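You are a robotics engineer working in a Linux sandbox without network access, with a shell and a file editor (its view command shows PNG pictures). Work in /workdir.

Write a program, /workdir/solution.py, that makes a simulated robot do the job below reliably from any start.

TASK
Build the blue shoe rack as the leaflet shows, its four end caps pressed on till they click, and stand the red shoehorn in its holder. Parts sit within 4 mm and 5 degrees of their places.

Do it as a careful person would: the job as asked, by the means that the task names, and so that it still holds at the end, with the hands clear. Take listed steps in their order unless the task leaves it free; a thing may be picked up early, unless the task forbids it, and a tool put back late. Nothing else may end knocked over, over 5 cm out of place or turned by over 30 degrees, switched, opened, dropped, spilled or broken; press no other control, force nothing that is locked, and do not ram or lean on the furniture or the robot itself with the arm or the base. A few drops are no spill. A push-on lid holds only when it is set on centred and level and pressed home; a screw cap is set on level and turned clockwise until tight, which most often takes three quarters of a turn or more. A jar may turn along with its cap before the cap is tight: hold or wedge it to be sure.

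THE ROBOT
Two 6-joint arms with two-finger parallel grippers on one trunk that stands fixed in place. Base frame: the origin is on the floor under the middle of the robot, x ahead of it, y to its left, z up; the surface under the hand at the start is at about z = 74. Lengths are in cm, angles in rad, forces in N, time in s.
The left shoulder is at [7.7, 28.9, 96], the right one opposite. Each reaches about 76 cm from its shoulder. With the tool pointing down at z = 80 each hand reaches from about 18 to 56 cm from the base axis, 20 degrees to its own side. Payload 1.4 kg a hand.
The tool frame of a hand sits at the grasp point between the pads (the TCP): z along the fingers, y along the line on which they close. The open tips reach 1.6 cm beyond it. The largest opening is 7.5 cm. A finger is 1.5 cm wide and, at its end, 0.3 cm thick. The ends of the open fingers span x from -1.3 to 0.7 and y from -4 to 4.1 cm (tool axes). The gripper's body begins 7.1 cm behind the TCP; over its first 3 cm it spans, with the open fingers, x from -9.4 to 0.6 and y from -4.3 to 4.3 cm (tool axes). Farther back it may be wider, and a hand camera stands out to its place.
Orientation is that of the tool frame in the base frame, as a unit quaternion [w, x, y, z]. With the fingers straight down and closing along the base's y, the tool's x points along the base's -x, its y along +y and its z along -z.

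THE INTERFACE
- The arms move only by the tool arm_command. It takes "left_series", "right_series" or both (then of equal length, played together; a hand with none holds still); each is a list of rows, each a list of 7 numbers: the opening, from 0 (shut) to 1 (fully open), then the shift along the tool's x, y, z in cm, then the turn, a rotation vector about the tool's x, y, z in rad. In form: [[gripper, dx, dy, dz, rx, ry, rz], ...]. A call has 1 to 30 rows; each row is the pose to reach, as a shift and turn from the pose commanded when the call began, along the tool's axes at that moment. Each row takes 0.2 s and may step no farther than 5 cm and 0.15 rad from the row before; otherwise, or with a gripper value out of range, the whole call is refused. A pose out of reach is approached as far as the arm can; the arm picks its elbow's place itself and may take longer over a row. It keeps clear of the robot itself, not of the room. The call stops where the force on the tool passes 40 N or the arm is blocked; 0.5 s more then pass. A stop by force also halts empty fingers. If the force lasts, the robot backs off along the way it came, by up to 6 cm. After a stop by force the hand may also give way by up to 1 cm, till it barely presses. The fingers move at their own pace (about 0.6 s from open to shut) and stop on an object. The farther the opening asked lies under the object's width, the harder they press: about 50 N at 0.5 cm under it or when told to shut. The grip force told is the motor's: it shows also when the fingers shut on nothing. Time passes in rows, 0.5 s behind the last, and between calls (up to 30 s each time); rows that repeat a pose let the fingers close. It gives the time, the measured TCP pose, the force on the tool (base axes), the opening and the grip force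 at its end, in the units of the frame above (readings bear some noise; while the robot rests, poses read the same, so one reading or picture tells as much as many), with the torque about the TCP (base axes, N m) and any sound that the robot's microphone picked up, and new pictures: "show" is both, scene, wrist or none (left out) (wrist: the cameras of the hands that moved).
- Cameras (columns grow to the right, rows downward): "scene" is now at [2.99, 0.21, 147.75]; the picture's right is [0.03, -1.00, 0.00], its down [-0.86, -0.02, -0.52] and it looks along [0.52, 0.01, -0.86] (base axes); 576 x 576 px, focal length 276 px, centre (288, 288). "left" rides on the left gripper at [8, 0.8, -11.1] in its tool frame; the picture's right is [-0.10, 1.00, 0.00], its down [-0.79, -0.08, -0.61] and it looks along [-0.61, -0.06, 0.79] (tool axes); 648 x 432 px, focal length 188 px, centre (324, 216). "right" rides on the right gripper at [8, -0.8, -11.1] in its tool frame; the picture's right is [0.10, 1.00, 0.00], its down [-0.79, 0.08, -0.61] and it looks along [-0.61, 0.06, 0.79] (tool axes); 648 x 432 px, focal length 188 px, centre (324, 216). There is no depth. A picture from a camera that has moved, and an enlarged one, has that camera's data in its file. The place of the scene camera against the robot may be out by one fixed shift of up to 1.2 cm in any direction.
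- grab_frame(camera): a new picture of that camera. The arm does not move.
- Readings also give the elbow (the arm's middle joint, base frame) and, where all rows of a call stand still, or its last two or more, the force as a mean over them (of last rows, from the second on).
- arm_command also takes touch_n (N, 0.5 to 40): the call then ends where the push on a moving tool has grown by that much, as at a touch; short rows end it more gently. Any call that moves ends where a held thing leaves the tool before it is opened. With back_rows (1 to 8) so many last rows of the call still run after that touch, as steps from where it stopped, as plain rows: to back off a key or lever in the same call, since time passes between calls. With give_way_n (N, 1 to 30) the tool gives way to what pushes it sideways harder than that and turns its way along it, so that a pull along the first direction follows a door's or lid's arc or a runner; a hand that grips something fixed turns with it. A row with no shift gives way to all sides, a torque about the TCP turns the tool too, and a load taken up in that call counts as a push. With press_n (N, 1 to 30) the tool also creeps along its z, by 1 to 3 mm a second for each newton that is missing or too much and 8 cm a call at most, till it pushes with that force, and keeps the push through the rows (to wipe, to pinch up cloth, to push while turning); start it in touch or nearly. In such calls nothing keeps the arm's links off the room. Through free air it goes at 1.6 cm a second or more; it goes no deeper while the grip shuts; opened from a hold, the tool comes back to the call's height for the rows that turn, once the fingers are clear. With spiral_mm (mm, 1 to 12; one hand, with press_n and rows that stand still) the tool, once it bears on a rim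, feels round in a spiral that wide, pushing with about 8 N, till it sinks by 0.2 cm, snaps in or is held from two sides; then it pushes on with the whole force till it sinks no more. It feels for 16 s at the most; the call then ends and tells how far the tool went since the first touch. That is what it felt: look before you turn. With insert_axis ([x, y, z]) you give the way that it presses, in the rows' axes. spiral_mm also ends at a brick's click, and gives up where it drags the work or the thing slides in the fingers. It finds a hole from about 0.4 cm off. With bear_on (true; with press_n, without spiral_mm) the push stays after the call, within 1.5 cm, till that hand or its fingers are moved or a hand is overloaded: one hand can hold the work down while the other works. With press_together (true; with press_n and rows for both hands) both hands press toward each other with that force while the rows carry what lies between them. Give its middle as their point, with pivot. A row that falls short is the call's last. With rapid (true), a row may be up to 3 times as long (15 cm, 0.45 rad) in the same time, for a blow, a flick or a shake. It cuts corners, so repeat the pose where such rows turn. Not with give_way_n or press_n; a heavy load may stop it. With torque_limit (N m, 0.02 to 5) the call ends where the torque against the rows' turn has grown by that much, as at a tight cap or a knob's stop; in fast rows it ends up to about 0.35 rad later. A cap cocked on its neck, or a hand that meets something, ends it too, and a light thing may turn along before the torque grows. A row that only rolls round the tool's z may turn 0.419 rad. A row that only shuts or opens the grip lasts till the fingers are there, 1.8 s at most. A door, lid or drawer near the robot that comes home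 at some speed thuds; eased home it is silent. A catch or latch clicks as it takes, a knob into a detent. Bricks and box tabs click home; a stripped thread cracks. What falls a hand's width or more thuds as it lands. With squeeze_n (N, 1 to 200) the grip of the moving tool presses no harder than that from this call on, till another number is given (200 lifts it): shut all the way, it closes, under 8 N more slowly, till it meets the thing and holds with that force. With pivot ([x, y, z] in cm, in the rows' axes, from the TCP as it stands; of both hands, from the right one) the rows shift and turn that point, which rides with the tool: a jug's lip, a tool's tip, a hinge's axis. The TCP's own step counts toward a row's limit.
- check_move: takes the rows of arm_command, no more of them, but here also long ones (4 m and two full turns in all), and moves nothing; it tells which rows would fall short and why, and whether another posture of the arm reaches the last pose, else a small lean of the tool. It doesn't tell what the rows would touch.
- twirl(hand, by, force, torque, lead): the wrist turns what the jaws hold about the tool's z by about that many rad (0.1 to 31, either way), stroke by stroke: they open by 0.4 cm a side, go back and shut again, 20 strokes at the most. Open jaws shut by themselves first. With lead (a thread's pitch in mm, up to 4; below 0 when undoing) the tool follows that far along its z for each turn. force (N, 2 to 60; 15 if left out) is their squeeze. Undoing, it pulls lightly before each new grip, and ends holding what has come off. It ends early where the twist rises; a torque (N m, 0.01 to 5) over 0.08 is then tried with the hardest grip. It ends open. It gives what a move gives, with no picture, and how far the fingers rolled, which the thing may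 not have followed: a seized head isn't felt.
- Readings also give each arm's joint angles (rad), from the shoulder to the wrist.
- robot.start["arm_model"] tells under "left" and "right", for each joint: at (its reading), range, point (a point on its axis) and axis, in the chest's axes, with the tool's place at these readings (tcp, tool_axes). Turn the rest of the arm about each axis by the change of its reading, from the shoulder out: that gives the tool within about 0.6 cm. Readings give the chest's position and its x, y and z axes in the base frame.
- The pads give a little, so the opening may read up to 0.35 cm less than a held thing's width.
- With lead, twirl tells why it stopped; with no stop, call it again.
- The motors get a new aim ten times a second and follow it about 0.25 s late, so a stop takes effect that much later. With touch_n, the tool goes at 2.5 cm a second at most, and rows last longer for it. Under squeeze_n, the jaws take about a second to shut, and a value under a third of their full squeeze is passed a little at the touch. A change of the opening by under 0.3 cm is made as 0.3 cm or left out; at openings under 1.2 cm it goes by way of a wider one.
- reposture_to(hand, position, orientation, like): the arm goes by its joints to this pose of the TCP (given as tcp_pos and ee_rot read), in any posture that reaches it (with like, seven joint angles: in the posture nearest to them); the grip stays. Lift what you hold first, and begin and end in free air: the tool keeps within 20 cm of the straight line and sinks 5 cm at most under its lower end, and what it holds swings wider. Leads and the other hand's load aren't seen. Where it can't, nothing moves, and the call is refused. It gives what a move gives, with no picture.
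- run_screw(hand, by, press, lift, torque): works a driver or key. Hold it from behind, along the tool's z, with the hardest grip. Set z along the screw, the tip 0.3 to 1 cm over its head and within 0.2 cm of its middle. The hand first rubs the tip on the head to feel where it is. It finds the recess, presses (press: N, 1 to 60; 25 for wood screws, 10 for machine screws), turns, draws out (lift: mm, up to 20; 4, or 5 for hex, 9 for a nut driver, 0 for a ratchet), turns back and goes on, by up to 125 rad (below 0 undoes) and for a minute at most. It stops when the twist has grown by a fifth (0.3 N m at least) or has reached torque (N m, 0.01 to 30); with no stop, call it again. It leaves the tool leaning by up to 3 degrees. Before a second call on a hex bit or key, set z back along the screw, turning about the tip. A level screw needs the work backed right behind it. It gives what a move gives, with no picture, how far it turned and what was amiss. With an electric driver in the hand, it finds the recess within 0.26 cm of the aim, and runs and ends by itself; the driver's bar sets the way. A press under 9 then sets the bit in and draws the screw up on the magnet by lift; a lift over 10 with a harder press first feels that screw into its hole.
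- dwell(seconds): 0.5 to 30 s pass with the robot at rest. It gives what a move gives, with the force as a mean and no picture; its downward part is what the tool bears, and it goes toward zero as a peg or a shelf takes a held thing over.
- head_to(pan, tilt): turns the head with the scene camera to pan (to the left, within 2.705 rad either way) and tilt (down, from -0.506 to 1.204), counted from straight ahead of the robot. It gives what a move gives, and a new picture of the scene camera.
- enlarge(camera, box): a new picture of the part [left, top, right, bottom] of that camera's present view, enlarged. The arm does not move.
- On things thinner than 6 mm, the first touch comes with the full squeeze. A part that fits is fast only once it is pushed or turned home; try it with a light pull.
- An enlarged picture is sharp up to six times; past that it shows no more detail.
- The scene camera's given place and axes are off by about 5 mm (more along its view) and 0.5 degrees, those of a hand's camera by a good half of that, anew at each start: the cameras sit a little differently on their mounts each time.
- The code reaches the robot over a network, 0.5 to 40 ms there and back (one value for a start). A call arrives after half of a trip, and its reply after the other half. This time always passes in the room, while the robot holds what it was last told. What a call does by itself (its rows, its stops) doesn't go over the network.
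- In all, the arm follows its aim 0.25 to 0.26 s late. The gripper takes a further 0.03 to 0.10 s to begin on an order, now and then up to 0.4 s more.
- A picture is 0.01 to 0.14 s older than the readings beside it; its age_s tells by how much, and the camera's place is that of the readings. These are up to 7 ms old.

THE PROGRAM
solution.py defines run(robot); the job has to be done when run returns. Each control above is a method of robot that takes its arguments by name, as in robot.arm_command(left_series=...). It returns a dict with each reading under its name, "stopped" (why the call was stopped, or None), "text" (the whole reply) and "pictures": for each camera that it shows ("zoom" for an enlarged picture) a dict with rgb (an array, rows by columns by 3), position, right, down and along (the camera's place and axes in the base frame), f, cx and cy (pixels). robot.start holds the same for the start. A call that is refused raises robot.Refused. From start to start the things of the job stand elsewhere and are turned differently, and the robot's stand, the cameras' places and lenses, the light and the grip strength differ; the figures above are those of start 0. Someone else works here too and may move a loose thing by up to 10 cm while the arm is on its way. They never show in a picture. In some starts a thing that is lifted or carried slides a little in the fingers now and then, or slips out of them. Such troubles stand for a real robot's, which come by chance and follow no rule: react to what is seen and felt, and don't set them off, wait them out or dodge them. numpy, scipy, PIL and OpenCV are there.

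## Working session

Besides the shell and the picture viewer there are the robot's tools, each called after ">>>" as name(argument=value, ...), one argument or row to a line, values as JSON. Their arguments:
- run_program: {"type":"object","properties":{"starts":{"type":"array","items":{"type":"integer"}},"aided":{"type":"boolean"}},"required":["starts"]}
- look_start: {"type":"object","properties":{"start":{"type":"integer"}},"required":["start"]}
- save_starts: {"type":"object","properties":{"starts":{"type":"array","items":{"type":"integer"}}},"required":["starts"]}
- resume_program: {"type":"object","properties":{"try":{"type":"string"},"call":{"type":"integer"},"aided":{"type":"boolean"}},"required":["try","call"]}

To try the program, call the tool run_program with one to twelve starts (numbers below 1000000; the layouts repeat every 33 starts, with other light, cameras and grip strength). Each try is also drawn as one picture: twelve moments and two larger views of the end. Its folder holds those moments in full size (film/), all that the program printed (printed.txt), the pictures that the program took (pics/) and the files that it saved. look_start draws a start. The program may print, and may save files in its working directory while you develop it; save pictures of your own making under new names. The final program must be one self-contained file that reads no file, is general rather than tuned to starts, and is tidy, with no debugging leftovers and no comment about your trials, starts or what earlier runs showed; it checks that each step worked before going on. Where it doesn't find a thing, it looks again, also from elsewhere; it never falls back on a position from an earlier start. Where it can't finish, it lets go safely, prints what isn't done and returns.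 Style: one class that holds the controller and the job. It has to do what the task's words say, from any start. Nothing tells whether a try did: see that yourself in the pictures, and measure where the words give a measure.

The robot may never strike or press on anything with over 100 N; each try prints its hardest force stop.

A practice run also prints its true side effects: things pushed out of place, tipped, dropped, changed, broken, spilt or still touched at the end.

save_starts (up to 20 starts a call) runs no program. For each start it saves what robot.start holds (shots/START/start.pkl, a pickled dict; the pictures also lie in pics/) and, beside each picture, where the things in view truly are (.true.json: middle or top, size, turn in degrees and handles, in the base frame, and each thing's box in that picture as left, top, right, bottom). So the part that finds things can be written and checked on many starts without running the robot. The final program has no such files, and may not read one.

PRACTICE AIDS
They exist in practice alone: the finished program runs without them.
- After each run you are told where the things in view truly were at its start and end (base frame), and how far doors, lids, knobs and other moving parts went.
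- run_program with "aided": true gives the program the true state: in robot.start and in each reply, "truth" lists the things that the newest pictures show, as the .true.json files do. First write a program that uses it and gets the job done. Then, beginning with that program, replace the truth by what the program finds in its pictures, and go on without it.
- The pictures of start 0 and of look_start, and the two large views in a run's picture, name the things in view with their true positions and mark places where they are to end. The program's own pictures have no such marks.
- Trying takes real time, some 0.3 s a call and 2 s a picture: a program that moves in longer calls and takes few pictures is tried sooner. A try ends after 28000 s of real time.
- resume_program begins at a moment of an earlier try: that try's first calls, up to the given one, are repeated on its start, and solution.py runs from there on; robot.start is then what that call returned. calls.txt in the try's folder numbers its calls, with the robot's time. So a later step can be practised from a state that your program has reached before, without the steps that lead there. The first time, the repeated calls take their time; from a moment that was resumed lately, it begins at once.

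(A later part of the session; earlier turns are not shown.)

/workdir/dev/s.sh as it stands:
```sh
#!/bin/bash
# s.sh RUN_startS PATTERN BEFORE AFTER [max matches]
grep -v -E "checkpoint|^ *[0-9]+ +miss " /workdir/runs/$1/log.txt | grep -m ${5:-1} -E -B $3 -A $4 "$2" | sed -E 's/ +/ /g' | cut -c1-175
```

>>> run_program(
  starts=[38,79,35,37,39,41,42,44,45,52,67,73],
  aided=true,
)

```text
start 38: the program ran to its end; ended at 850 s after 521 calls; force stops 5, the hardest at 56 N; side effects: none; picture: runs/025_start38/film.png
truly, at the start (base frame, cm): blue rack foot middle [45.3, 4.0, 75.8], turned -164.0 degrees; steel rail middle [44.5, 46.5, 76.0], turned 16.0 degrees; steel rail middle [45.3, 43.5, 76.0], turned 16.0 degrees; steel rail middle [46.2, 40.6, 76.0], turned 16.0 degrees; steel rail middle [47.0, 37.6, 76.0], turned 16.0 degrees; steel rail middle [47.9, 34.6, 76.0], turned 16.0 degrees; steel rail middle [48.7, 31.6, 76.0], turned 16.0 degrees; steel rail middle [49.6, 28.6, 76.0], turned 16.0 degrees; steel rail middle [50.4, 25.7, 76.0], turned 16.0 degrees; grey rack post middle [47.3, -33.5, 84.1], turned -91.0 degrees; grey rack post middle [52.0, -33.6, 84.1], turned -91.0 degrees; grey rack post middle [56.7, -33.7, 84.1], turned -91.0 degrees; grey rack post middle [61.4, -33.8, 84.1], turned -91.0 degrees; blue side frame middle [41.4, -15.5, 75.3], turned 93.0 degrees; blue side frame middle [48.2, -20.1, 75.3], turned 92.0 degrees; red shoehorn middle [42.6, -33.9, 82.1], turned -91.0 degrees
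truly, at the end (base frame, cm): blue rack foot middle [39.8, -6.9, 75.8], turned -50.0 degrees; steel rail middle [44.4, 46.6, 76.0], turned 16.0 degrees; steel rail middle [43.8, -2.3, 76.9], turned -50.0 degrees; steel rail middle [34.7, -10.1, 76.9], turned -50.0 degrees; steel rail middle [40.8, -4.9, 76.9], turned -50.0 degrees; steel rail middle [47.9, 34.7, 76.0], turned 16.0 degrees; steel rail middle [48.7, 31.7, 76.0], turned 16.0 degrees; steel rail middle [37.6, -7.4, 76.9], turned -50.0 degrees; steel rail middle [50.4, 25.7, 76.0], turned 16.0 degrees; grey rack post middle [47.3, -33.5, 84.1], turned -91.0 degrees; grey rack post middle [52.0, -33.6, 84.1], turned -91.0 degrees; grey rack post middle [56.7, -33.7, 84.1], turned -91.0 degrees; grey rack post middle [61.4, -33.8, 84.1], turned -91.0 degrees; blue side frame middle [25.3, -30.1, 75.3], turned 180.0 degrees; blue side frame middle [25.5, 18.0, 75.3], turned 180.0 degrees; red shoehorn middle [42.6, -34.0, 82.1], turned -91.0 degrees
Setback: the side frame slipped out of the fingers
Setback: the rail slipped out of the fingers
Setback: the end cap is not where it was
Setback: the end cap is not where it was
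Setback: the end cap is not where it was
Setback: the right hand met something
Setback: the right hand met something
Setback: the right hand met something
Setback: the right hand met something
Setback: the right hand met something
Stopped because the right hand met something. Not done: posts, side frames, end caps, upper rails, shoehorn.

start 79: the program ran to its end; ended at 1630 s after 1084 calls; force stops 0; side effects: none; picture: runs/025_start79/film.png
truly, at the start (base frame, cm): blue rack foot middle [49.7, 1.1, 75.8], turned -96.0 degrees; steel rail middle [49.6, 44.2, 76.0], turned 0.0 degrees; steel rail middle [49.6, 41.1, 76.0], turned 0.0 degrees; steel rail middle [49.6, 38.0, 76.0], turned 0.0 degrees; steel rail middle [49.6, 34.9, 76.0], turned 0.0 degrees; steel rail middle [49.5, 31.8, 76.0], turned 0.0 degrees; steel rail middle [49.5, 28.7, 76.0], turned 0.0 degrees; steel rail middle [49.5, 25.6, 76.0], turned 0.0 degrees; steel rail middle [49.5, 22.5, 76.0], turned 0.0 degrees; grey rack post middle [43.5, -30.6, 84.1], turned -93.0 degrees; grey rack post middle [48.2, -30.9, 84.1], turned -93.0 degrees; grey rack post middle [52.9, -31.2, 84.1], turned -93.0 degrees; grey rack post middle [57.6, -31.4, 84.1], turned -93.0 degrees; blue side frame middle [54.2, -18.7, 75.3], turned -92.0 degrees; blue side frame middle [51.3, -23.3, 75.3], turned 91.0 degrees; red shoehorn middle [38.8, -30.8, 82.1], turned -93.0 degrees
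truly, at the end (base frame, cm): blue rack foot middle [39.0, -3.8, 75.8], turned -57.0 degrees; steel rail middle [40.2, -2.1, 91.7], turned -57.0 degrees; steel rail middle [33.4, -6.2, 76.9], turned -57.0 degrees; steel rail middle [36.8, -4.2, 76.9], turned -57.0 degrees; steel rail middle [50.8, 28.9, 76.4], turned -3.0 degrees; steel rail middle [40.2, -2.0, 76.9], turned -57.0 degrees; steel rail middle [43.5, 0.2, 76.9], turned -57.0 degrees; steel rail middle [43.5, 0.1, 91.8], turned -57.0 degrees; steel rail middle [36.7, -4.2, 91.7], turned -57.0 degrees; grey rack post middle [39.3, 13.7, 84.3], turned -47.0 degrees; grey rack post middle [54.0, -9.1, 84.3], turned -113.0 degrees; grey rack post middle [22.9, 3.0, 84.3], turned -104.0 degrees; grey rack post middle [37.5, -19.7, 84.3], turned -149.0 degrees; blue side frame middle [31.1, 8.4, 91.1], turned -57.0 degrees; blue side frame middle [45.8, -14.4, 91.1], turned 123.0 degrees; red shoehorn middle [38.8, -30.9, 82.1], turned -93.0 degrees
Setback: the side frame slipped out of the fingers
Setback: the foot is not where it was
Setback: the rail slipped out of the fingers
Setback: the rail slipped out of the fingers
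Setback: no rail is within reach
Setback: no rail is within reach
Setback: no rail is within reach
Setback: no rail is within reach
Setback: no rail is within reach
Setback: no rail is within reach
Setback: no rail is within reach
Setback: no rail is within reach
Stopped because no rail is within reach. Not done: upper rails, shoehorn.

start 35: the program ran to its end; ended at 1688 s after 1076 calls; force stops 0; side effects: none; picture: runs/025_start35/film.png
truly, at the start (base frame, cm): blue rack foot middle [41.6, -4.2, 75.8], turned 99.0 degrees; steel rail middle [48.3, 41.2, 76.0], turned 3.0 degrees; steel rail middle [48.5, 38.1, 76.0], turned 3.0 degrees; steel rail middle [48.6, 35.0, 76.0], turned 3.0 degrees; steel rail middle [48.8, 31.9, 76.0], turned 3.0 degrees; steel rail middle [48.9, 28.9, 76.0], turned 3.0 degrees; steel rail middle [49.1, 25.8, 76.0], turned 3.0 degrees; steel rail middle [49.3, 22.7, 76.0], turned 3.0 degrees; steel rail middle [49.4, 19.6, 76.0], turned 3.0 degrees; grey rack post middle [46.2, -40.5, 84.1], turned -87.0 degrees; grey rack post middle [50.9, -40.3, 84.1], turned -87.0 degrees; grey rack post middle [55.6, -40.0, 84.1], turned -87.0 degrees; grey rack post middle [60.3, -39.8, 84.1], turned -87.0 degrees; blue side frame middle [60.0, -7.8, 75.3], turned -178.0 degrees; blue side frame middle [53.7, -23.6, 75.3], turned 93.0 degrees; red shoehorn middle [41.6, -41.2, 82.1], turned -87.0 degrees
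truly, at the end (base frame, cm): blue rack foot middle [39.2, -5.2, 75.8], turned -50.0 degrees; steel rail middle [51.1, 35.6, 76.5], turned -3.0 degrees; steel rail middle [40.1, -3.2, 91.8], turned -50.0 degrees; steel rail middle [43.2, -0.7, 76.9], turned -50.0 degrees; steel rail middle [40.0, -3.1, 76.9], turned -50.0 degrees; steel rail middle [33.9, -8.3, 76.9], turned -50.0 degrees; steel rail middle [43.1, -0.6, 91.7], turned -50.0 degrees; steel rail middle [37.0, -5.7, 76.9], turned -50.0 degrees; steel rail middle [33.8, -8.3, 91.7], turned -50.0 degrees; grey rack post middle [54.7, -8.4, 84.3], turned -81.0 degrees; grey rack post middle [37.2, 12.2, 84.3], turned -64.0 degrees; grey rack post middle [39.8, -21.1, 84.3], turned -142.0 degrees; grey rack post middle [22.3, -0.5, 84.3], turned -16.0 degrees; blue side frame middle [29.8, 5.8, 91.1], turned -49.0 degrees; blue side frame middle [47.3, -14.8, 91.1], turned 130.0 degrees; red shoehorn middle [41.6, -41.3, 82.1], turned -87.0 degrees
Setback: the rail slipped out of the fingers
Setback: the side frame slipped out of the fingers
Setback: the side frame is not where it was
Setback: the rail slipped out of the fingers
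Setback: the rail slipped out of the fingers
Setback: no rail is within reach
Setback: no rail is within reach
Setback: no rail is within reach
Setback: no rail is within reach
Setback: no rail is within reach
Setback: no rail is within reach
Setback: no rail is within reach
Setback: no rail is within reach
Stopped because no rail is within reach. Not done: upper rails, shoehorn.

start 37: the program ran to its end; ended at 1279 s after 836 calls; force stops 0; side effects: none; picture: runs/025_start37/film.png
truly, at the start (base frame, cm): blue rack foot middle [42.8, 6.9, 75.8], turned -95.0 degrees; steel rail middle [43.7, 51.1, 76.0], turned 10.0 degrees; steel rail middle [44.2, 48.1, 76.0], turned 10.0 degrees; steel rail middle [44.7, 45.0, 76.0], turned 10.0 degrees; steel rail middle [45.3, 41.9, 76.0], turned 10.0 degrees; steel rail middle [45.8, 38.9, 76.0], turned 10.0 degrees; steel rail middle [46.3, 35.8, 76.0], turned 10.0 degrees; steel rail middle [46.9, 32.8, 76.0], turned 10.0 degrees; steel rail middle [47.4, 29.7, 76.0], turned 10.0 degrees; grey rack post middle [50.4, -25.6, 84.1], turned -81.0 degrees; grey rack post middle [55.1, -24.9, 84.1], turned -81.0 degrees; grey rack post middle [59.7, -24.2, 84.1], turned -81.0 degrees; grey rack post middle [64.4, -23.5, 84.1], turned -81.0 degrees; blue side frame middle [61.5, -39.2, 75.3], turned -76.0 degrees; blue side frame middle [56.1, -16.7, 75.3], turned 95.0 degrees; red shoehorn middle [45.9, -26.8, 82.1], turned -81.0 degrees
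truly, at the end (base frame, cm): blue rack foot middle [37.4, -2.1, 75.8], turned -62.0 degrees; steel rail middle [43.7, 51.1, 76.0], turned 10.0 degrees; steel rail middle [44.2, 48.0, 76.0], turned 10.0 degrees; steel rail middle [44.8, 45.0, 76.0], turned 10.0 degrees; steel rail middle [31.6, -4.1, 76.9], turned -62.0 degrees; steel rail middle [35.2, -2.2, 76.9], turned -62.0 degrees; steel rail middle [42.3, 1.4, 77.0], turned -62.0 degrees; steel rail middle [38.7, -0.4, 77.0], turned -62.0 degrees; steel rail middle [47.4, 29.7, 76.0], turned 10.0 degrees; grey rack post middle [39.3, 15.2, 84.3], turned -78.0 degrees; grey rack post middle [51.9, -8.7, 84.3], turned -106.0 degrees; grey rack post middle [22.0, 6.0, 84.3], turned -92.0 degrees; grey rack post middle [34.6, -17.8, 84.3], turned -137.0 degrees; blue side frame middle [62.2, -35.1, 75.3], turned 137.0 degrees; blue side frame middle [30.7, 10.7, 91.1], turned -62.0 degrees; red shoehorn middle [45.9, -26.8, 82.1], turned -81.0 degrees
Setback: the rail slipped out of the fingers
Setback: the side frame slipped out of the fingers
Setback: the fingers missed the side frame
Setback: the side frame is not where it was
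Setback: the side frame is not where it was
Setback: the side frame is not where it was
Setback: the side frame is not where it was
Setback: the side frame is not where it was
Setback: the side frame is not where it was
Setback: the side frame is not where it was
Setback: the side frame is not where it was
Stopped because the side frame is not where it was. Not done: side frames, end caps, upper rails, shoehorn.

start 39: the program ran to its end; ended at 1936 s after 1263 calls; force stops 0; side effects: none; picture: runs/025_start39/film.png
truly, at the start (base frame, cm): blue rack foot middle [50.9, 3.0, 75.8], turned -102.0 degrees; steel rail middle [46.7, 48.0, 76.0], turned -6.0 degrees; steel rail middle [46.3, 45.0, 76.0], turned -6.0 degrees; steel rail middle [46.0, 41.9, 76.0], turned -6.0 degrees; steel rail middle [45.7, 38.8, 76.0], turned -6.0 degrees; steel rail middle [45.3, 35.7, 76.0], turned -6.0 degrees; steel rail middle [45.0, 32.6, 76.0], turned -6.0 degrees; steel rail middle [44.7, 29.5, 76.0], turned -6.0 degrees; steel rail middle [44.4, 26.5, 76.0], turned -6.0 degrees; grey rack post middle [37.3, -32.6, 84.1], turned -93.0 degrees; grey rack post middle [42.0, -32.9, 84.1], turned -93.0 degrees; grey rack post middle [46.7, -33.1, 84.1], turned -93.0 degrees; grey rack post middle [51.4, -33.4, 84.1], turned -93.0 degrees; blue side frame middle [33.3, -6.4, 75.3], turned -180.0 degrees; blue side frame middle [53.5, -23.1, 75.3], turned 102.0 degrees; red shoehorn middle [32.6, -32.8, 82.1], turned -93.0 degrees
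truly, at the end (base frame, cm): blue rack foot middle [39.2, -5.1, 75.8], turned -49.0 degrees; steel rail middle [43.0, -0.4, 91.7], turned -49.0 degrees; steel rail middle [43.1, -0.5, 76.9], turned -49.0 degrees; steel rail middle [35.5, -10.0, 93.0], turned -50.0 degrees; steel rail middle [37.1, -5.7, 91.7], turned -50.0 degrees; steel rail middle [34.0, -8.2, 91.7], turned -49.0 degrees; steel rail middle [40.0, -3.0, 76.9], turned -49.0 degrees; steel rail middle [40.0, -3.0, 91.7], turned 131.0 degrees; steel rail middle [37.0, -5.7, 76.9], turned -49.0 degrees; grey rack post middle [54.8, -8.2, 84.3], turned -93.0 degrees; grey rack post middle [37.2, 12.3, 84.3], turned -63.0 degrees; grey rack post middle [39.9, -21.0, 84.3], turned -139.0 degrees; grey rack post middle [22.3, -0.5, 84.3], turned -129.0 degrees; blue side frame middle [29.8, 5.9, 91.1], turned -49.0 degrees; blue side frame middle [47.4, -14.6, 91.1], turned 131.0 degrees; red shoehorn middle [32.7, -32.9, 82.1], turned -93.0 degrees
Setback: the side frame slipped out of the fingers
Setback: the rail slipped out of the fingers
Setback: the fingers missed the rail
Setback: the end cap is not where it was
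Setback: the rail slipped out of the fingers
Setback: the rail is not where it was
Setback: the rail is not where it was
Setback: the rail is not where it was
Setback: no rail is within reach
Setback: no rail is within reach
Setback: no rail is within reach
Setback: the rail is not where it was
Setback: the fingers missed the rail
Setback: no rail is within reach
Setback: no rail is within reach
Setback: no rail is within reach
Stopped because no rail is within reach. Not done: lower rails, shoehorn.

start 41: the program ran to its end; ended at 2006 s after 1241 calls; force stops 0; side effects: none; picture: runs/025_start41/film.png
truly, at the start (base frame, cm): blue rack foot middle [55.9, 8.8, 75.8], turned -88.0 degrees; steel rail middle [49.0, 52.3, 76.0], turned -5.0 degrees; steel rail middle [48.7, 49.2, 76.0], turned -5.0 degrees; steel rail middle [48.5, 46.1, 76.0], turned -5.0 degrees; steel rail middle [48.2, 43.0, 76.0], turned -5.0 degrees; steel rail middle [48.0, 40.0, 76.0], turned -5.0 degrees; steel rail middle [47.7, 36.9, 76.0], turned -5.0 degrees; steel rail middle [47.5, 33.8, 76.0], turned -5.0 degrees; steel rail middle [47.2, 30.7, 76.0], turned -5.0 degrees; grey rack post middle [59.2, -25.6, 84.1], turned -85.0 degrees; grey rack post middle [63.9, -25.2, 84.1], turned -85.0 degrees; grey rack post middle [68.5, -24.7, 84.1], turned -85.0 degrees; grey rack post middle [73.2, -24.3, 84.1], turned -85.0 degrees; blue side frame middle [50.2, -10.7, 75.3], turned -88.0 degrees; blue side frame middle [50.9, -15.6, 75.3], turned 92.0 degrees; red shoehorn middle [54.6, -26.5, 82.1], turned -85.0 degrees
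truly, at the end (base frame, cm): blue rack foot middle [40.2, -2.4, 75.8], turned -45.0 degrees; steel rail middle [38.1, -3.1, 91.7], turned -45.0 degrees; steel rail middle [43.9, 2.4, 76.9], turned -45.0 degrees; steel rail middle [41.0, -0.3, 76.9], turned -45.0 degrees; steel rail middle [35.4, -6.1, 76.9], turned -45.0 degrees; steel rail middle [38.1, -3.0, 76.9], turned -45.0 degrees; steel rail middle [43.9, 2.4, 91.7], turned -45.0 degrees; steel rail middle [35.2, -5.9, 91.7], turned -45.0 degrees; steel rail middle [41.0, -0.5, 91.7], turned -45.0 degrees; grey rack post middle [56.0, -4.4, 84.3], turned -89.0 degrees; grey rack post middle [37.0, 14.8, 84.3], turned -93.0 degrees; grey rack post middle [42.1, -18.2, 84.3], turned -141.0 degrees; grey rack post middle [23.1, 0.9, 84.3], turned 12.0 degrees; blue side frame middle [30.0, 7.8, 91.1], turned -45.0 degrees; blue side frame middle [49.1, -11.3, 91.1], turned 135.0 degrees; red shoehorn middle [48.1, -16.0, 82.3], turned -45.0 degrees
Setback: the side frame slipped out of the fingers
Setback: the rail slipped out of the fingers
Setback: the rail slipped out of the fingers

start 42: the program ran to its end; ended at 1743 s after 1092 calls; force stops 0; side effects: none; picture: runs/025_start42/film.png
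truly, at the start (base frame, cm): blue rack foot middle [48.3, 2.9, 75.8], turned -92.0 degrees; steel rail middle [47.2, 45.4, 76.0], turned 5.0 degrees; steel rail middle [47.5, 42.3, 76.0], turned 5.0 degrees; steel rail middle [47.8, 39.2, 76.0], turned 5.0 degrees; steel rail middle [48.1, 36.2, 76.0], turned 5.0 degrees; steel rail middle [48.3, 33.1, 76.0], turned 5.0 degrees; steel rail middle [48.6, 30.0, 76.0], turned 5.0 degrees; steel rail middle [48.9, 26.9, 76.0], turned 5.0 degrees; steel rail middle [49.2, 23.8, 76.0], turned 5.0 degrees; grey rack post middle [56.0, -34.2, 84.1], turned -93.0 degrees; grey rack post middle [60.7, -34.5, 84.1], turned -93.0 degrees; grey rack post middle [65.4, -34.8, 84.1], turned -93.0 degrees; grey rack post middle [70.0, -35.0, 84.1], turned -93.0 degrees; blue side frame middle [45.9, -19.0, 75.3], turned -97.0 degrees; blue side frame middle [52.8, -26.1, 75.3], turned 86.0 degrees; red shoehorn middle [51.3, -34.5, 82.1], turned -93.0 degrees
truly, at the end (base frame, cm): blue rack foot middle [38.0, -5.9, 75.8], turned -53.0 degrees; steel rail middle [35.8, -6.3, 91.7], turned -53.0 degrees; steel rail middle [39.2, -4.0, 91.7], turned -53.0 degrees; steel rail middle [35.9, -6.4, 76.9], turned -53.0 degrees; steel rail middle [32.6, -8.7, 76.9], turned -53.0 degrees; steel rail middle [42.3, -1.5, 91.7], turned -53.0 degrees; steel rail middle [42.3, -1.6, 76.9], turned -53.0 degrees; steel rail middle [39.1, -3.9, 77.0], turned -53.0 degrees; steel rail middle [32.7, -8.8, 91.7], turned -53.0 degrees; grey rack post middle [37.2, 11.5, 84.3], turned -66.0 degrees; grey rack post middle [53.4, -10.2, 84.3], turned -129.0 degrees; grey rack post middle [21.6, -0.2, 84.3], turned 50.0 degrees; grey rack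 post middle [37.7, -21.9, 84.3], turned -146.0 degrees; blue side frame middle [29.4, 5.6, 91.1], turned -53.0 degrees; blue side frame middle [45.6, -16.0, 91.1], turned 127.0 degrees; red shoehorn middle [43.9, -20.5, 82.3], turned -53.0 degrees
Setback: the side frame slipped out of the fingers
Setback: the foot is not where it was
Setback: the rail slipped out of the fingers
Setback: the end cap is not where it was
Setback: the rail slipped out of the fingers

start 44: the program ran to its end; ended at 649 s after 449 calls; force stops 8, the hardest at 60 N; side effects: none; picture: runs/025_start44/film.png
truly, at the start (base frame, cm): blue rack foot middle [52.6, -2.8, 75.8], turned 94.0 degrees; steel rail middle [44.3, 40.2, 76.0], turned -12.0 degrees; steel rail middle [43.7, 37.2, 76.0], turned -12.0 degrees; steel rail middle [43.0, 34.2, 76.0], turned -12.0 degrees; steel rail middle [42.4, 31.1, 76.0], turned -12.0 degrees; steel rail middle [41.8, 28.1, 76.0], turned -12.0 degrees; steel rail middle [41.1, 25.1, 76.0], turned -12.0 degrees; steel rail middle [40.5, 22.0, 76.0], turned -12.0 degrees; steel rail middle [39.9, 19.0, 76.0], turned -12.0 degrees; grey rack post middle [50.6, -31.0, 84.1], turned -85.0 degrees; grey rack post middle [55.3, -30.6, 84.1], turned -85.0 degrees; grey rack post middle [60.0, -30.2, 84.1], turned -85.0 degrees; grey rack post middle [64.7, -29.9, 84.1], turned -85.0 degrees; blue side frame middle [76.4, -32.0, 75.3], turned -173.0 degrees; blue side frame middle [50.8, -23.1, 75.3], turned 98.0 degrees; red shoehorn middle [46.0, -31.9, 82.1], turned -85.0 degrees
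truly, at the end (base frame, cm): blue rack foot middle [38.0, -5.1, 75.8], turned -54.0 degrees; steel rail middle [44.3, 40.1, 76.0], turned -12.0 degrees; steel rail middle [42.4, -0.9, 76.9], turned -55.0 degrees; steel rail middle [39.1, -3.2, 76.9], turned -54.0 degrees; steel rail middle [41.9, 29.7, 76.8], turned -14.0 degrees; steel rail middle [41.7, 27.9, 76.0], turned -12.0 degrees; steel rail middle [35.9, -5.6, 76.9], turned -54.0 degrees; steel rail middle [40.5, 21.9, 76.0], turned -12.0 degrees; steel rail middle [39.9, 18.8, 76.0], turned -12.0 degrees; grey rack post middle [50.6, -31.0, 84.1], turned -85.0 degrees; grey rack post middle [55.3, -30.6, 84.1], turned -85.0 degrees; grey rack post middle [60.0, -30.2, 84.1], turned -85.0 degrees; grey rack post middle [64.7, -29.9, 84.1], turned -85.0 degrees; blue side frame middle [76.4, -32.0, 75.3], turned -173.0 degrees; blue side frame middle [50.8, -23.1, 75.3], turned 98.0 degrees; red shoehorn middle [46.0, -31.9, 82.1], turned -85.0 degrees
Setback: the rail slipped out of the fingers
Setback: the left hand met something
Setback: the hand was stopped at the rail
Setback: the hand was stopped at the rail
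Setback: the hand was stopped at the rail
Setback: the hand was stopped at the rail
Setback: the hand was stopped at the rail
Setback: the hand was stopped at the rail
Setback: the hand was stopped at the rail
Stopped because the hand was stopped at the rail. Not done: lower rails, posts, side frames, end caps, upper rails, shoehorn.

start 45: the program ran to its end; ended at 1641 s after 1060 calls; force stops 0; side effects: none; picture: runs/025_start45/film.png
truly, at the start (base frame, cm): blue rack foot middle [38.7, 7.6, 75.8], turned -9.0 degrees; steel rail middle [43.1, 49.7, 76.0], turned 6.0 degrees; steel rail middle [43.4, 46.7, 76.0], turned 6.0 degrees; steel rail middle [43.7, 43.6, 76.0], turned 6.0 degrees; steel rail middle [44.1, 40.5, 76.0], turned 6.0 degrees; steel rail middle [44.4, 37.4, 76.0], turned 6.0 degrees; steel rail middle [44.7, 34.3, 76.0], turned 6.0 degrees; steel rail middle [45.1, 31.2, 76.0], turned 6.0 degrees; steel rail middle [45.4, 28.2, 76.0], turned 6.0 degrees; grey rack post middle [49.3, -30.3, 84.1], turned -82.0 degrees; grey rack post middle [54.0, -29.6, 84.1], turned -82.0 degrees; grey rack post middle [58.6, -28.9, 84.1], turned -82.0 degrees; grey rack post middle [63.3, -28.2, 84.1], turned -82.0 degrees; blue side frame middle [54.7, -13.8, 75.3], turned -89.0 degrees; blue side frame middle [31.5, -23.7, 75.3], turned 19.0 degrees; red shoehorn middle [44.8, -31.4, 82.1], turned -82.0 degrees
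truly, at the end (base frame, cm): blue rack foot middle [40.0, -4.0, 75.8], turned -50.0 degrees; steel rail middle [37.8, -4.5, 91.7], turned -49.0 degrees; steel rail middle [43.9, 0.6, 76.9], turned -50.0 degrees; steel rail middle [34.8, -7.2, 77.0], turned -50.0 degrees; steel rail middle [37.8, -4.5, 76.9], turned -50.0 degrees; steel rail middle [43.9, 0.6, 91.7], turned -50.0 degrees; steel rail middle [47.0, 31.7, 76.4], turned 1.0 degrees; steel rail middle [41.0, -2.1, 76.9], turned -50.0 degrees; steel rail middle [40.9, -2.1, 91.7], turned -50.0 degrees; grey rack post middle [55.6, -7.3, 84.3], turned -63.0 degrees; grey rack post middle [38.0, 13.3, 84.3], turned -48.0 degrees; grey rack post middle [40.7, -20.0, 84.3], turned -137.0 degrees; grey rack post middle [23.1, 0.6, 84.3], turned -15.0 degrees; blue side frame middle [30.6, 7.0, 91.1], turned -50.0 degrees; blue side frame middle [48.2, -13.6, 91.1], turned 130.0 degrees; red shoehorn middle [44.8, -31.4, 82.1], turned -82.0 degrees
Setback: the side frame slipped out of the fingers
Setback: the rail slipped out of the fingers
Setback: the rail slipped out of the fingers
Setback: no rail is within reach
Setback: no rail is within reach
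Setback: no rail is within reach
Setback: no rail is within reach
Setback: no rail is within reach
Setback: no rail is within reach
Setback: no rail is within reach
Setback: no rail is within reach
Stopped because no rail is within reach. Not done: upper rails, shoehorn.

start 52: the program ran to its end; ended at 1519 s after 1084 calls; force stops 0; side effects: none; picture: runs/025_start52/film.png
truly, at the start (base frame, cm): blue rack foot middle [47.5, 1.7, 75.8], turned 10.0 degrees; steel rail middle [47.5, 45.1, 76.0], turned 5.0 degrees; steel rail middle [47.8, 42.0, 76.0], turned 5.0 degrees; steel rail middle [48.0, 38.9, 76.0], turned 5.0 degrees; steel rail middle [48.3, 35.8, 76.0], turned 5.0 degrees; steel rail middle [48.6, 32.8, 76.0], turned 5.0 degrees; steel rail middle [48.8, 29.7, 76.0], turned 5.0 degrees; steel rail middle [49.1, 26.6, 76.0], turned 5.0 degrees; steel rail middle [49.4, 23.5, 76.0], turned 5.0 degrees; grey rack post middle [45.7, -32.6, 84.1], turned -85.0 degrees; grey rack post middle [50.4, -32.2, 84.1], turned -85.0 degrees; grey rack post middle [55.1, -31.8, 84.1], turned -85.0 degrees; grey rack post middle [59.8, -31.4, 84.1], turned -85.0 degrees; blue side frame middle [60.2, -17.9, 75.3], turned -102.0 degrees; blue side frame middle [53.2, -26.7, 75.3], turned 95.0 degrees; red shoehorn middle [41.1, -33.5, 82.1], turned -85.0 degrees
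truly, at the end (base frame, cm): blue rack foot middle [39.5, -1.6, 75.8], turned -50.0 degrees; steel rail middle [37.4, -2.2, 91.7], turned -50.0 degrees; steel rail middle [43.5, 2.9, 91.7], turned -50.0 degrees; steel rail middle [34.3, -4.7, 76.9], turned -50.0 degrees; steel rail middle [37.4, -2.2, 76.9], turned -50.0 degrees; steel rail middle [49.4, 28.9, 76.5], turned 2.0 degrees; steel rail middle [43.5, 3.0, 76.9], turned -50.0 degrees; steel rail middle [40.4, 0.5, 76.9], turned -50.0 degrees; steel rail middle [40.5, 0.3, 91.7], turned -50.0 degrees; grey rack post middle [37.7, 15.8, 84.3], turned -38.0 degrees; grey rack post middle [55.1, -4.9, 84.3], turned -62.0 degrees; grey rack post middle [22.7, 3.2, 84.3], turned -93.0 degrees; grey rack post middle [40.0, -17.5, 84.4], turned -142.0 degrees; blue side frame middle [30.2, 9.5, 91.1], turned -50.0 degrees; blue side frame middle [47.6, -11.2, 91.1], turned 130.0 degrees; red shoehorn middle [41.2, -33.6, 82.1], turned -85.0 degrees
Setback: the rail slipped out of the fingers
Setback: the side frame slipped out of the fingers
Setback: the rail slipped out of the fingers
Setback: the fingers missed the rail
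Setback: no rail is within reach
Setback: no rail is within reach
Setback: no rail is within reach
Setback: no rail is within reach
Setback: no rail is within reach
Setback: no rail is within reach
Setback: no rail is within reach
Setback: no rail is within reach
Stopped because no rail is within reach. Not done: upper rails, shoehorn.

start 67: the program ran to its end; ended at 1651 s after 1103 calls; force stops 0; side effects: none; picture: runs/025_start67/film.png
truly, at the start (base frame, cm): blue rack foot middle [56.3, -7.3, 75.8], turned -89.0 degrees; steel rail middle [55.6, 38.1, 76.0], turned -8.0 degrees; steel rail middle [55.2, 35.0, 76.0], turned -8.0 degrees; steel rail middle [54.8, 31.9, 76.0], turned -8.0 degrees; steel rail middle [54.3, 28.9, 76.0], turned -8.0 degrees; steel rail middle [53.9, 25.8, 76.0], turned -8.0 degrees; steel rail middle [53.5, 22.7, 76.0], turned -8.0 degrees; steel rail middle [53.1, 19.7, 76.0], turned -8.0 degrees; steel rail middle [52.7, 16.6, 76.0], turned -8.0 degrees; grey rack post middle [48.9, -45.2, 84.1], turned -93.0 degrees; grey rack post middle [53.6, -45.5, 84.1], turned -93.0 degrees; grey rack post middle [58.2, -45.7, 84.1], turned -93.0 degrees; grey rack post middle [62.9, -46.0, 84.1], turned -93.0 degrees; blue side frame middle [52.7, -27.0, 75.3], turned -94.0 degrees; blue side frame middle [28.1, -19.7, 75.3], turned -10.0 degrees; red shoehorn middle [44.1, -45.5, 82.1], turned -93.0 degrees
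truly, at the end (base frame, cm): blue rack foot middle [39.5, -6.4, 75.8], turned -53.0 degrees; steel rail middle [40.5, -4.5, 91.7], turned -54.0 degrees; steel rail middle [40.5, -4.5, 76.9], turned -54.0 degrees; steel rail middle [55.2, 26.2, 76.4], turned -13.0 degrees; steel rail middle [34.1, -9.2, 76.9], turned -53.0 degrees; steel rail middle [37.4, -6.9, 76.9], turned -53.0 degrees; steel rail middle [53.3, 19.3, 76.0], turned -8.0 degrees; steel rail middle [43.7, -2.1, 76.9], turned -53.0 degrees; steel rail middle [43.8, -2.2, 91.7], turned -53.0 degrees; grey rack post middle [38.7, 11.0, 84.3], turned -66.0 degrees; grey rack post middle [54.8, -10.7, 84.3], turned -113.0 degrees; grey rack post middle [23.0, -0.7, 84.3], turned -98.0 degrees; grey rack post middle [39.1, -22.4, 84.3], turned -129.0 degrees; blue side frame middle [47.0, -16.6, 91.1], turned 126.0 degrees; blue side frame middle [30.9, 5.2, 91.1], turned -53.0 degrees; red shoehorn middle [44.2, -45.5, 82.1], turned -93.0 degrees
Setback: the side frame slipped out of the fingers
Setback: the rail slipped out of the fingers
Setback: the rail is not where it was
Setback: the rail slipped out of the fingers
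Setback: the rail slipped out of the fingers
Setback: no rail is within reach
Setback: no rail is within reach
Setback: no rail is within reach
Setback: no rail is within reach
Setback: no rail is within reach
Setback: no rail is within reach
Setback: no rail is within reach
Setback: no rail is within reach
Stopped because no rail is within reach. Not done: upper rails, shoehorn.

start 73: the program ran to its end; ended at 1696 s after 1078 calls; force stops 0; side effects: none; picture: runs/025_start73/film.png
truly, at the start (base frame, cm): blue rack foot middle [43.8, 2.2, 75.8], turned -25.0 degrees; steel rail middle [53.0, 46.6, 76.0], turned 3.0 degrees; steel rail middle [53.1, 43.5, 76.0], turned 3.0 degrees; steel rail middle [53.3, 40.4, 76.0], turned 3.0 degrees; steel rail middle [53.5, 37.3, 76.0], turned 3.0 degrees; steel rail middle [53.6, 34.2, 76.0], turned 3.0 degrees; steel rail middle [53.8, 31.1, 76.0], turned 3.0 degrees; steel rail middle [53.9, 28.0, 76.0], turned 3.0 degrees; steel rail middle [54.1, 24.9, 76.0], turned 3.0 degrees; grey rack post middle [43.1, -31.1, 84.1], turned -93.0 degrees; grey rack post middle [47.8, -31.3, 84.1], turned -93.0 degrees; grey rack post middle [52.5, -31.5, 84.1], turned -93.0 degrees; grey rack post middle [57.2, -31.7, 84.1], turned -93.0 degrees; blue side frame middle [65.5, -29.5, 75.3], turned 166.0 degrees; blue side frame middle [35.5, -24.7, 75.3], turned 87.0 degrees; red shoehorn middle [38.4, -31.3, 82.1], turned -93.0 degrees
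truly, at the end (base frame, cm): blue rack foot middle [40.5, -4.7, 75.8], turned -41.0 degrees; steel rail middle [38.5, -5.5, 91.7], turned -41.0 degrees; steel rail middle [38.4, -5.4, 76.9], turned -41.0 degrees; steel rail middle [53.5, 36.3, 76.5], turned -1.0 degrees; steel rail middle [35.9, -8.5, 76.9], turned -41.0 degrees; steel rail middle [43.8, 0.4, 76.9], turned -41.0 degrees; steel rail middle [35.8, -8.5, 91.7], turned -42.0 degrees; steel rail middle [41.1, -2.5, 76.9], turned -42.0 degrees; steel rail middle [43.7, 0.5, 91.7], turned -41.0 degrees; grey rack post middle [56.4, -5.6, 84.3], turned -71.0 degrees; grey rack post middle [36.1, 12.2, 84.3], turned -72.0 degrees; grey rack post middle [43.4, -20.3, 84.3], turned -132.0 degrees; grey rack post middle [23.2, -2.5, 84.3], turned -131.0 degrees; blue side frame middle [29.7, 4.9, 91.1], turned -41.0 degrees; blue side frame middle [49.9, -13.0, 91.1], turned 139.0 degrees; red shoehorn middle [38.4, -31.4, 82.1], turned -93.0 degrees
Setback: the rail slipped out of the fingers
Setback: the side frame slipped out of the fingers
Setback: the rail slipped out of the fingers
Setback: no rail is within reach
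Setback: no rail is within reach
Setback: no rail is within reach
Setback: no rail is within reach
Setback: no rail is within reach
Setback: no rail is within reach
Setback: no rail is within reach
Setback: no rail is within reach
Stopped because no rail is within reach. Not done: upper rails, shoehorn.
```

```bash
cd /workdir; for s in 79 35 45 52 67 73; do echo "== $s"; dev/s.sh 025_start$s 'no rail is within' 400 0 1 | grep -E "FORCED|guesses|find|stopover|next_move|lose|Setback|pick" | tail -9; done
```

```text
== 79
1474 next_move (39.9 -2.4 91.8|-58) => Plan(2.6 left RAIL@(49.9 43.2 76.5|h-1 t25 l15) ->(39.9 -2.4 91.8|-58))
1474 pick Plan(2.6 left RAIL@(49.9 43.2 76.5|h-1 t25 l15) ->(39.9 -2.4 91.8|-58)) c956
1544 stopover RAIL(44.9 -1.1 74.7|122) => Plan(inf None RAIL@None ->None)
1544 next_move (36.5 -4.6 91.8|-58) => Plan(inf None RAIL@None ->None)
1544 next_move (36.5 -4.6 91.8|-58) => Plan(2.6 left RAIL@(50.9 21.9 76.5|h-1 t25 l-15) ->(36.5 -4.6 91.8|-58))
1544 pick Plan(2.6 left RAIL@(50.9 21.9 76.5|h-1 t25 l-15) ->(36.5 -4.6 91.8|-58)) c996
1607 stopover RAIL(44.9 -1.1 74.7|122) => Plan(inf None RAIL@None ->None)
1607 next_move (33.1 -6.7 91.8|-58) => Plan(inf None RAIL@None ->None)
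1607 !! Setback no rail is within reach
== 35
1567 guesses RAIL (33.2 -8.0 74.7|-51) 2 78/65 64/25
1567 find RAIL(34.2 -6.8 74.7|-51) => True
1567 stopover RAIL(34.2 -6.8 74.7|-51) => Plan(inf None RAIL@None ->None)
1567 next_move (34.8 -8.8 91.8|-50) => Plan(inf None RAIL@None ->None)
1567 next_move (34.8 -8.8 91.8|-50) => Plan(2.6 left RAIL@(50.3 18.9 76.5|h3 t25 l-15) ->(34.8 -8.8 91.8|-50))
1567 pick Plan(2.6 left RAIL@(50.3 18.9 76.5|h3 t25 l-15) ->(34.8 -8.8 91.8|-50)) c987
1639 stopover RAIL(34.2 -6.8 74.7|-51) => Plan(inf None RAIL@None ->None)
1639 next_move (37.9 -6.2 91.8|-50) => Plan(inf None RAIL@None ->None)
1639 !! Setback no rail is within reach
== 45
1476 next_move (41.6 -2.4 91.8|-50) => Plan(2.6 left RAIL@(46.2 27.6 76.5|h5 t25 l-15) ->(41.6 -2.4 91.8|-50))
1476 pick Plan(2.6 left RAIL@(46.2 27.6 76.5|h5 t25 l-15) ->(41.6 -2.4 91.8|-50)) c929
1550 stopover RAIL(35.3 -6.0 74.7|-51) => Plan(inf None RAIL@None ->None)
1550 next_move (38.5 -4.9 91.8|-50) => Plan(inf None RAIL@None ->None)
1550 next_move (38.5 -4.9 91.8|-50) => Plan(2.6 left RAIL@(44.3 48.9 76.5|h5 t25 l15) ->(38.5 -4.9 91.8|-50))
1550 pick Plan(2.6 left RAIL@(44.3 48.9 76.5|h5 t25 l15) ->(38.5 -4.9 91.8|-50)) c966
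1619 stopover RAIL(35.3 -6.0 74.7|-51) => Plan(inf None RAIL@None ->None)
1619 next_move (35.4 -7.5 91.8|-50) => Plan(inf None RAIL@None ->None)
1619 !! Setback no rail is within reach
== 52
1363 next_move (40.1 -0.0 91.8|-50) => Plan(0.4 left RAIL@(49.6 24.2 77.2|h6 t20 l0) ->(40.1 -0.0 91.8|-50))
1363 pick Plan(0.4 left RAIL@(49.6 24.2 77.2|h6 t20 l0) ->(40.1 -0.0 91.8|-50)) c961
1426 stopover RAIL(42.2 3.5 74.6|129) => Plan(inf None RAIL@None ->None)
1426 next_move (37.0 -2.6 91.8|-50) => Plan(inf None RAIL@None ->None)
1426 next_move (37.0 -2.6 91.8|-50) => Plan(2.6 left RAIL@(47.1 44.3 76.5|h5 t25 l15) ->(37.0 -2.6 91.8|-50))
1426 pick Plan(2.6 left RAIL@(47.1 44.3 76.5|h5 t25 l15) ->(37.0 -2.6 91.8|-50)) c995
1500 stopover RAIL(42.2 3.5 74.6|129) => Plan(inf None RAIL@None ->None)
1500 next_move (33.9 -5.2 91.8|-50) => Plan(inf None RAIL@None ->None)
1500 !! Setback no rail is within reach
== 67
1549 stopover RAIL(44.6 -3.2 74.7|126) => Plan(inf None RAIL@None ->None)
1549 stopover RAIL(32.0 -8.4 74.7|-57) => Plan(inf None RAIL@None ->None)
1549 next_move (39.6 -4.9 91.8|-54) => Plan(inf None RAIL@None ->None)
1549 next_move (39.6 -4.9 91.8|-54) => Plan(6.6 left RAIL@(54.9 37.5 77.1|h-8 t20 l0) ->(39.6 -4.9 91.8|-54))
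1549 pick Plan(6.6 left RAIL@(54.9 37.5 77.1|h-8 t20 l0) ->(39.6 -4.9 91.8|-54)) c1005
1623 stopover RAIL(44.6 -3.2 74.7|126) => Plan(inf None RAIL@None ->None)
1623 stopover RAIL(32.0 -8.4 74.7|-57) => Plan(inf None RAIL@None ->None)
1623 next_move (36.4 -7.3 91.8|-54) => Plan(inf None RAIL@None ->None)
1623 !! Setback no rail is within reach
== 73
1549 next_move (37.9 -5.3 91.8|-42) => Plan(2.6 left RAIL@(52.5 46.4 76.5|h2 t25 l15) ->(37.9 -5.3 91.8|-42))
1549 pick Plan(2.6 left RAIL@(52.5 46.4 76.5|h2 t25 l15) ->(37.9 -5.3 91.8|-42)) c954
1616 stopover RAIL(34.8 -6.7 74.7|-40) => Plan(inf None RAIL@None ->None)
1616 next_move (43.2 0.7 91.8|-42) => Plan(inf None RAIL@None ->None)
1616 next_move (43.2 0.7 91.8|-42) => Plan(2.6 left RAIL@(53.6 25.1 76.5|h2 t25 l-15) ->(43.2 0.7 91.8|-42))
1616 pick Plan(2.6 left RAIL@(53.6 25.1 76.5|h2 t25 l-15) ->(43.2 0.7 91.8|-42)) c991
1676 stopover RAIL(34.8 -6.7 74.7|-40) => Plan(inf None RAIL@None ->None)
1676 next_move (40.6 -2.3 91.8|-42) => Plan(inf None RAIL@None ->None)
1676 !! Setback no rail is within reach
```

```bash
cd /workdir; for s in 79 35 45 52 67 73; do echo "== $s"; grep -E "FORCED.*RAIL|guesses RAIL|find RAIL|search g|scan" runs/025_start$s/log.txt | sed -E 's/ +/ /g' | awk '$1>1200' | head -22 | cut -c1-120; done
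```

```text
== 79
1460 FORCED DROP 9.9 RAIL(51.3 21.6 86.2|48)
1474 scan None c952
== 35
1455 scan None c916
1567 scan None c978
1567 guesses RAIL (33.2 -8.0 74.7|-51) 2 78/65 64/25
1567 search g017
1567 find RAIL(34.2 -6.8 74.7|-51) => True
== 45
1463 FORCED DROP 6.0 RAIL(48.1 31.5 81.7|7)
1476 scan None c919
1476 guesses RAIL (48.0 32.0 74.7|-3) 2 56/3 56/4
1476 guesses RAIL (47.1 31.3 76.2|-3) 2 68/42 67/39
1476 guesses RAIL (46.2 30.7 77.7|-3) 2 55/0 67/41
1476 guesses RAIL (33.6 -7.2 74.7|-51) 2 93/104 93/104
1476 search g013
1476 find RAIL(35.3 -6.0 74.7|-51) => True
== 52
1275 FORCED DROP 6.9 RAIL(49.7 24.3 83.5|63)
1289 scan None c911
1289 guesses RAIL (49.2 29.2 74.7|-177) 3 51/-28 47/-48
1289 guesses RAIL (48.3 28.6 76.2|-177) 3 53/-12 53/-8
1289 guesses RAIL (47.4 28.0 77.7|-177) 3 53/-14 53/-11
1289 guesses RAIL (38.4 -12.4 74.7|-51) 2 77/72 38/-44
1289 guesses RAIL (37.7 -12.1 76.2|-51) 2 0/66 0/12
1289 guesses RAIL (37.0 -11.9 77.7|-51) 2 86/80 0/-18
1289 search g014
1289 find RAIL(33.5 -6.5 78.1|-51) => True
1363 scan None c950
1363 guesses RAIL (48.8 29.2 74.7|-177) 3 51/-23 52/-16
1363 guesses RAIL (47.9 28.6 76.2|-177) 3 56/4 56/3
1363 guesses RAIL (47.0 28.0 77.7|-177) 3 60/29 51/-19
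1363 guesses RAIL (36.8 -10.0 74.7|-51) 2 39/3 66/33
1363 guesses RAIL (36.1 -9.8 76.2|-51) 2 48/-24 0/-27
1363 guesses RAIL (35.5 -9.6 77.7|-51) 2 39/-51 0/37
1363 guesses RAIL (38.0 28.8 74.7|-177) 2 66/44 65/41
1363 guesses RAIL (37.3 28.2 76.2|-177) 2 63/27 61/21
1363 guesses RAIL (36.6 27.6 77.7|-177) 2 64/30 60/14
1363 guesses RAIL (48.8 24.4 74.7|-174) 3 62/54 63/58
1363 guesses RAIL (47.9 23.9 76.2|-174) 3 52/-20 53/-14
== 67
1413 FORCED DROP 8.5 RAIL(54.8 26.2 82.9|100)
1427 scan None c918
1427 guesses RAIL (54.8 26.8 74.7|-15) 3 52/-24 54/-6
1427 guesses RAIL (53.8 26.3 76.2|-15) 3 58/17 57/9
1427 guesses RAIL (52.7 25.7 77.7|-15) 3 51/-21 55/-0
1427 guesses RAIL (52.8 19.2 74.7|-9) 3 56/7 54/-5
1427 guesses RAIL (51.8 18.8 76.2|-9) 3 59/24 56/8
1427 guesses RAIL (50.8 18.4 77.7|-9) 3 47/-48 45/-55
1427 guesses RAIL (37.6 -17.2 74.7|-51) 2 63/69 63/62
1427 guesses RAIL (36.9 -16.8 76.2|-51) 2 58/7 0/-3
1427 guesses RAIL (36.2 -16.5 77.7|-51) 2 0/1 0/30
1427 guesses RAIL (30.8 -8.8 74.7|-51) 2 74/56 87/91
1427 search g018
1427 find RAIL(32.6 -7.8 74.7|-57) => True
1549 scan None c1001
== 73
1534 FORCED DROP 3.8 RAIL(54.0 25.0 80.1|-56)
1549 scan None c950
```

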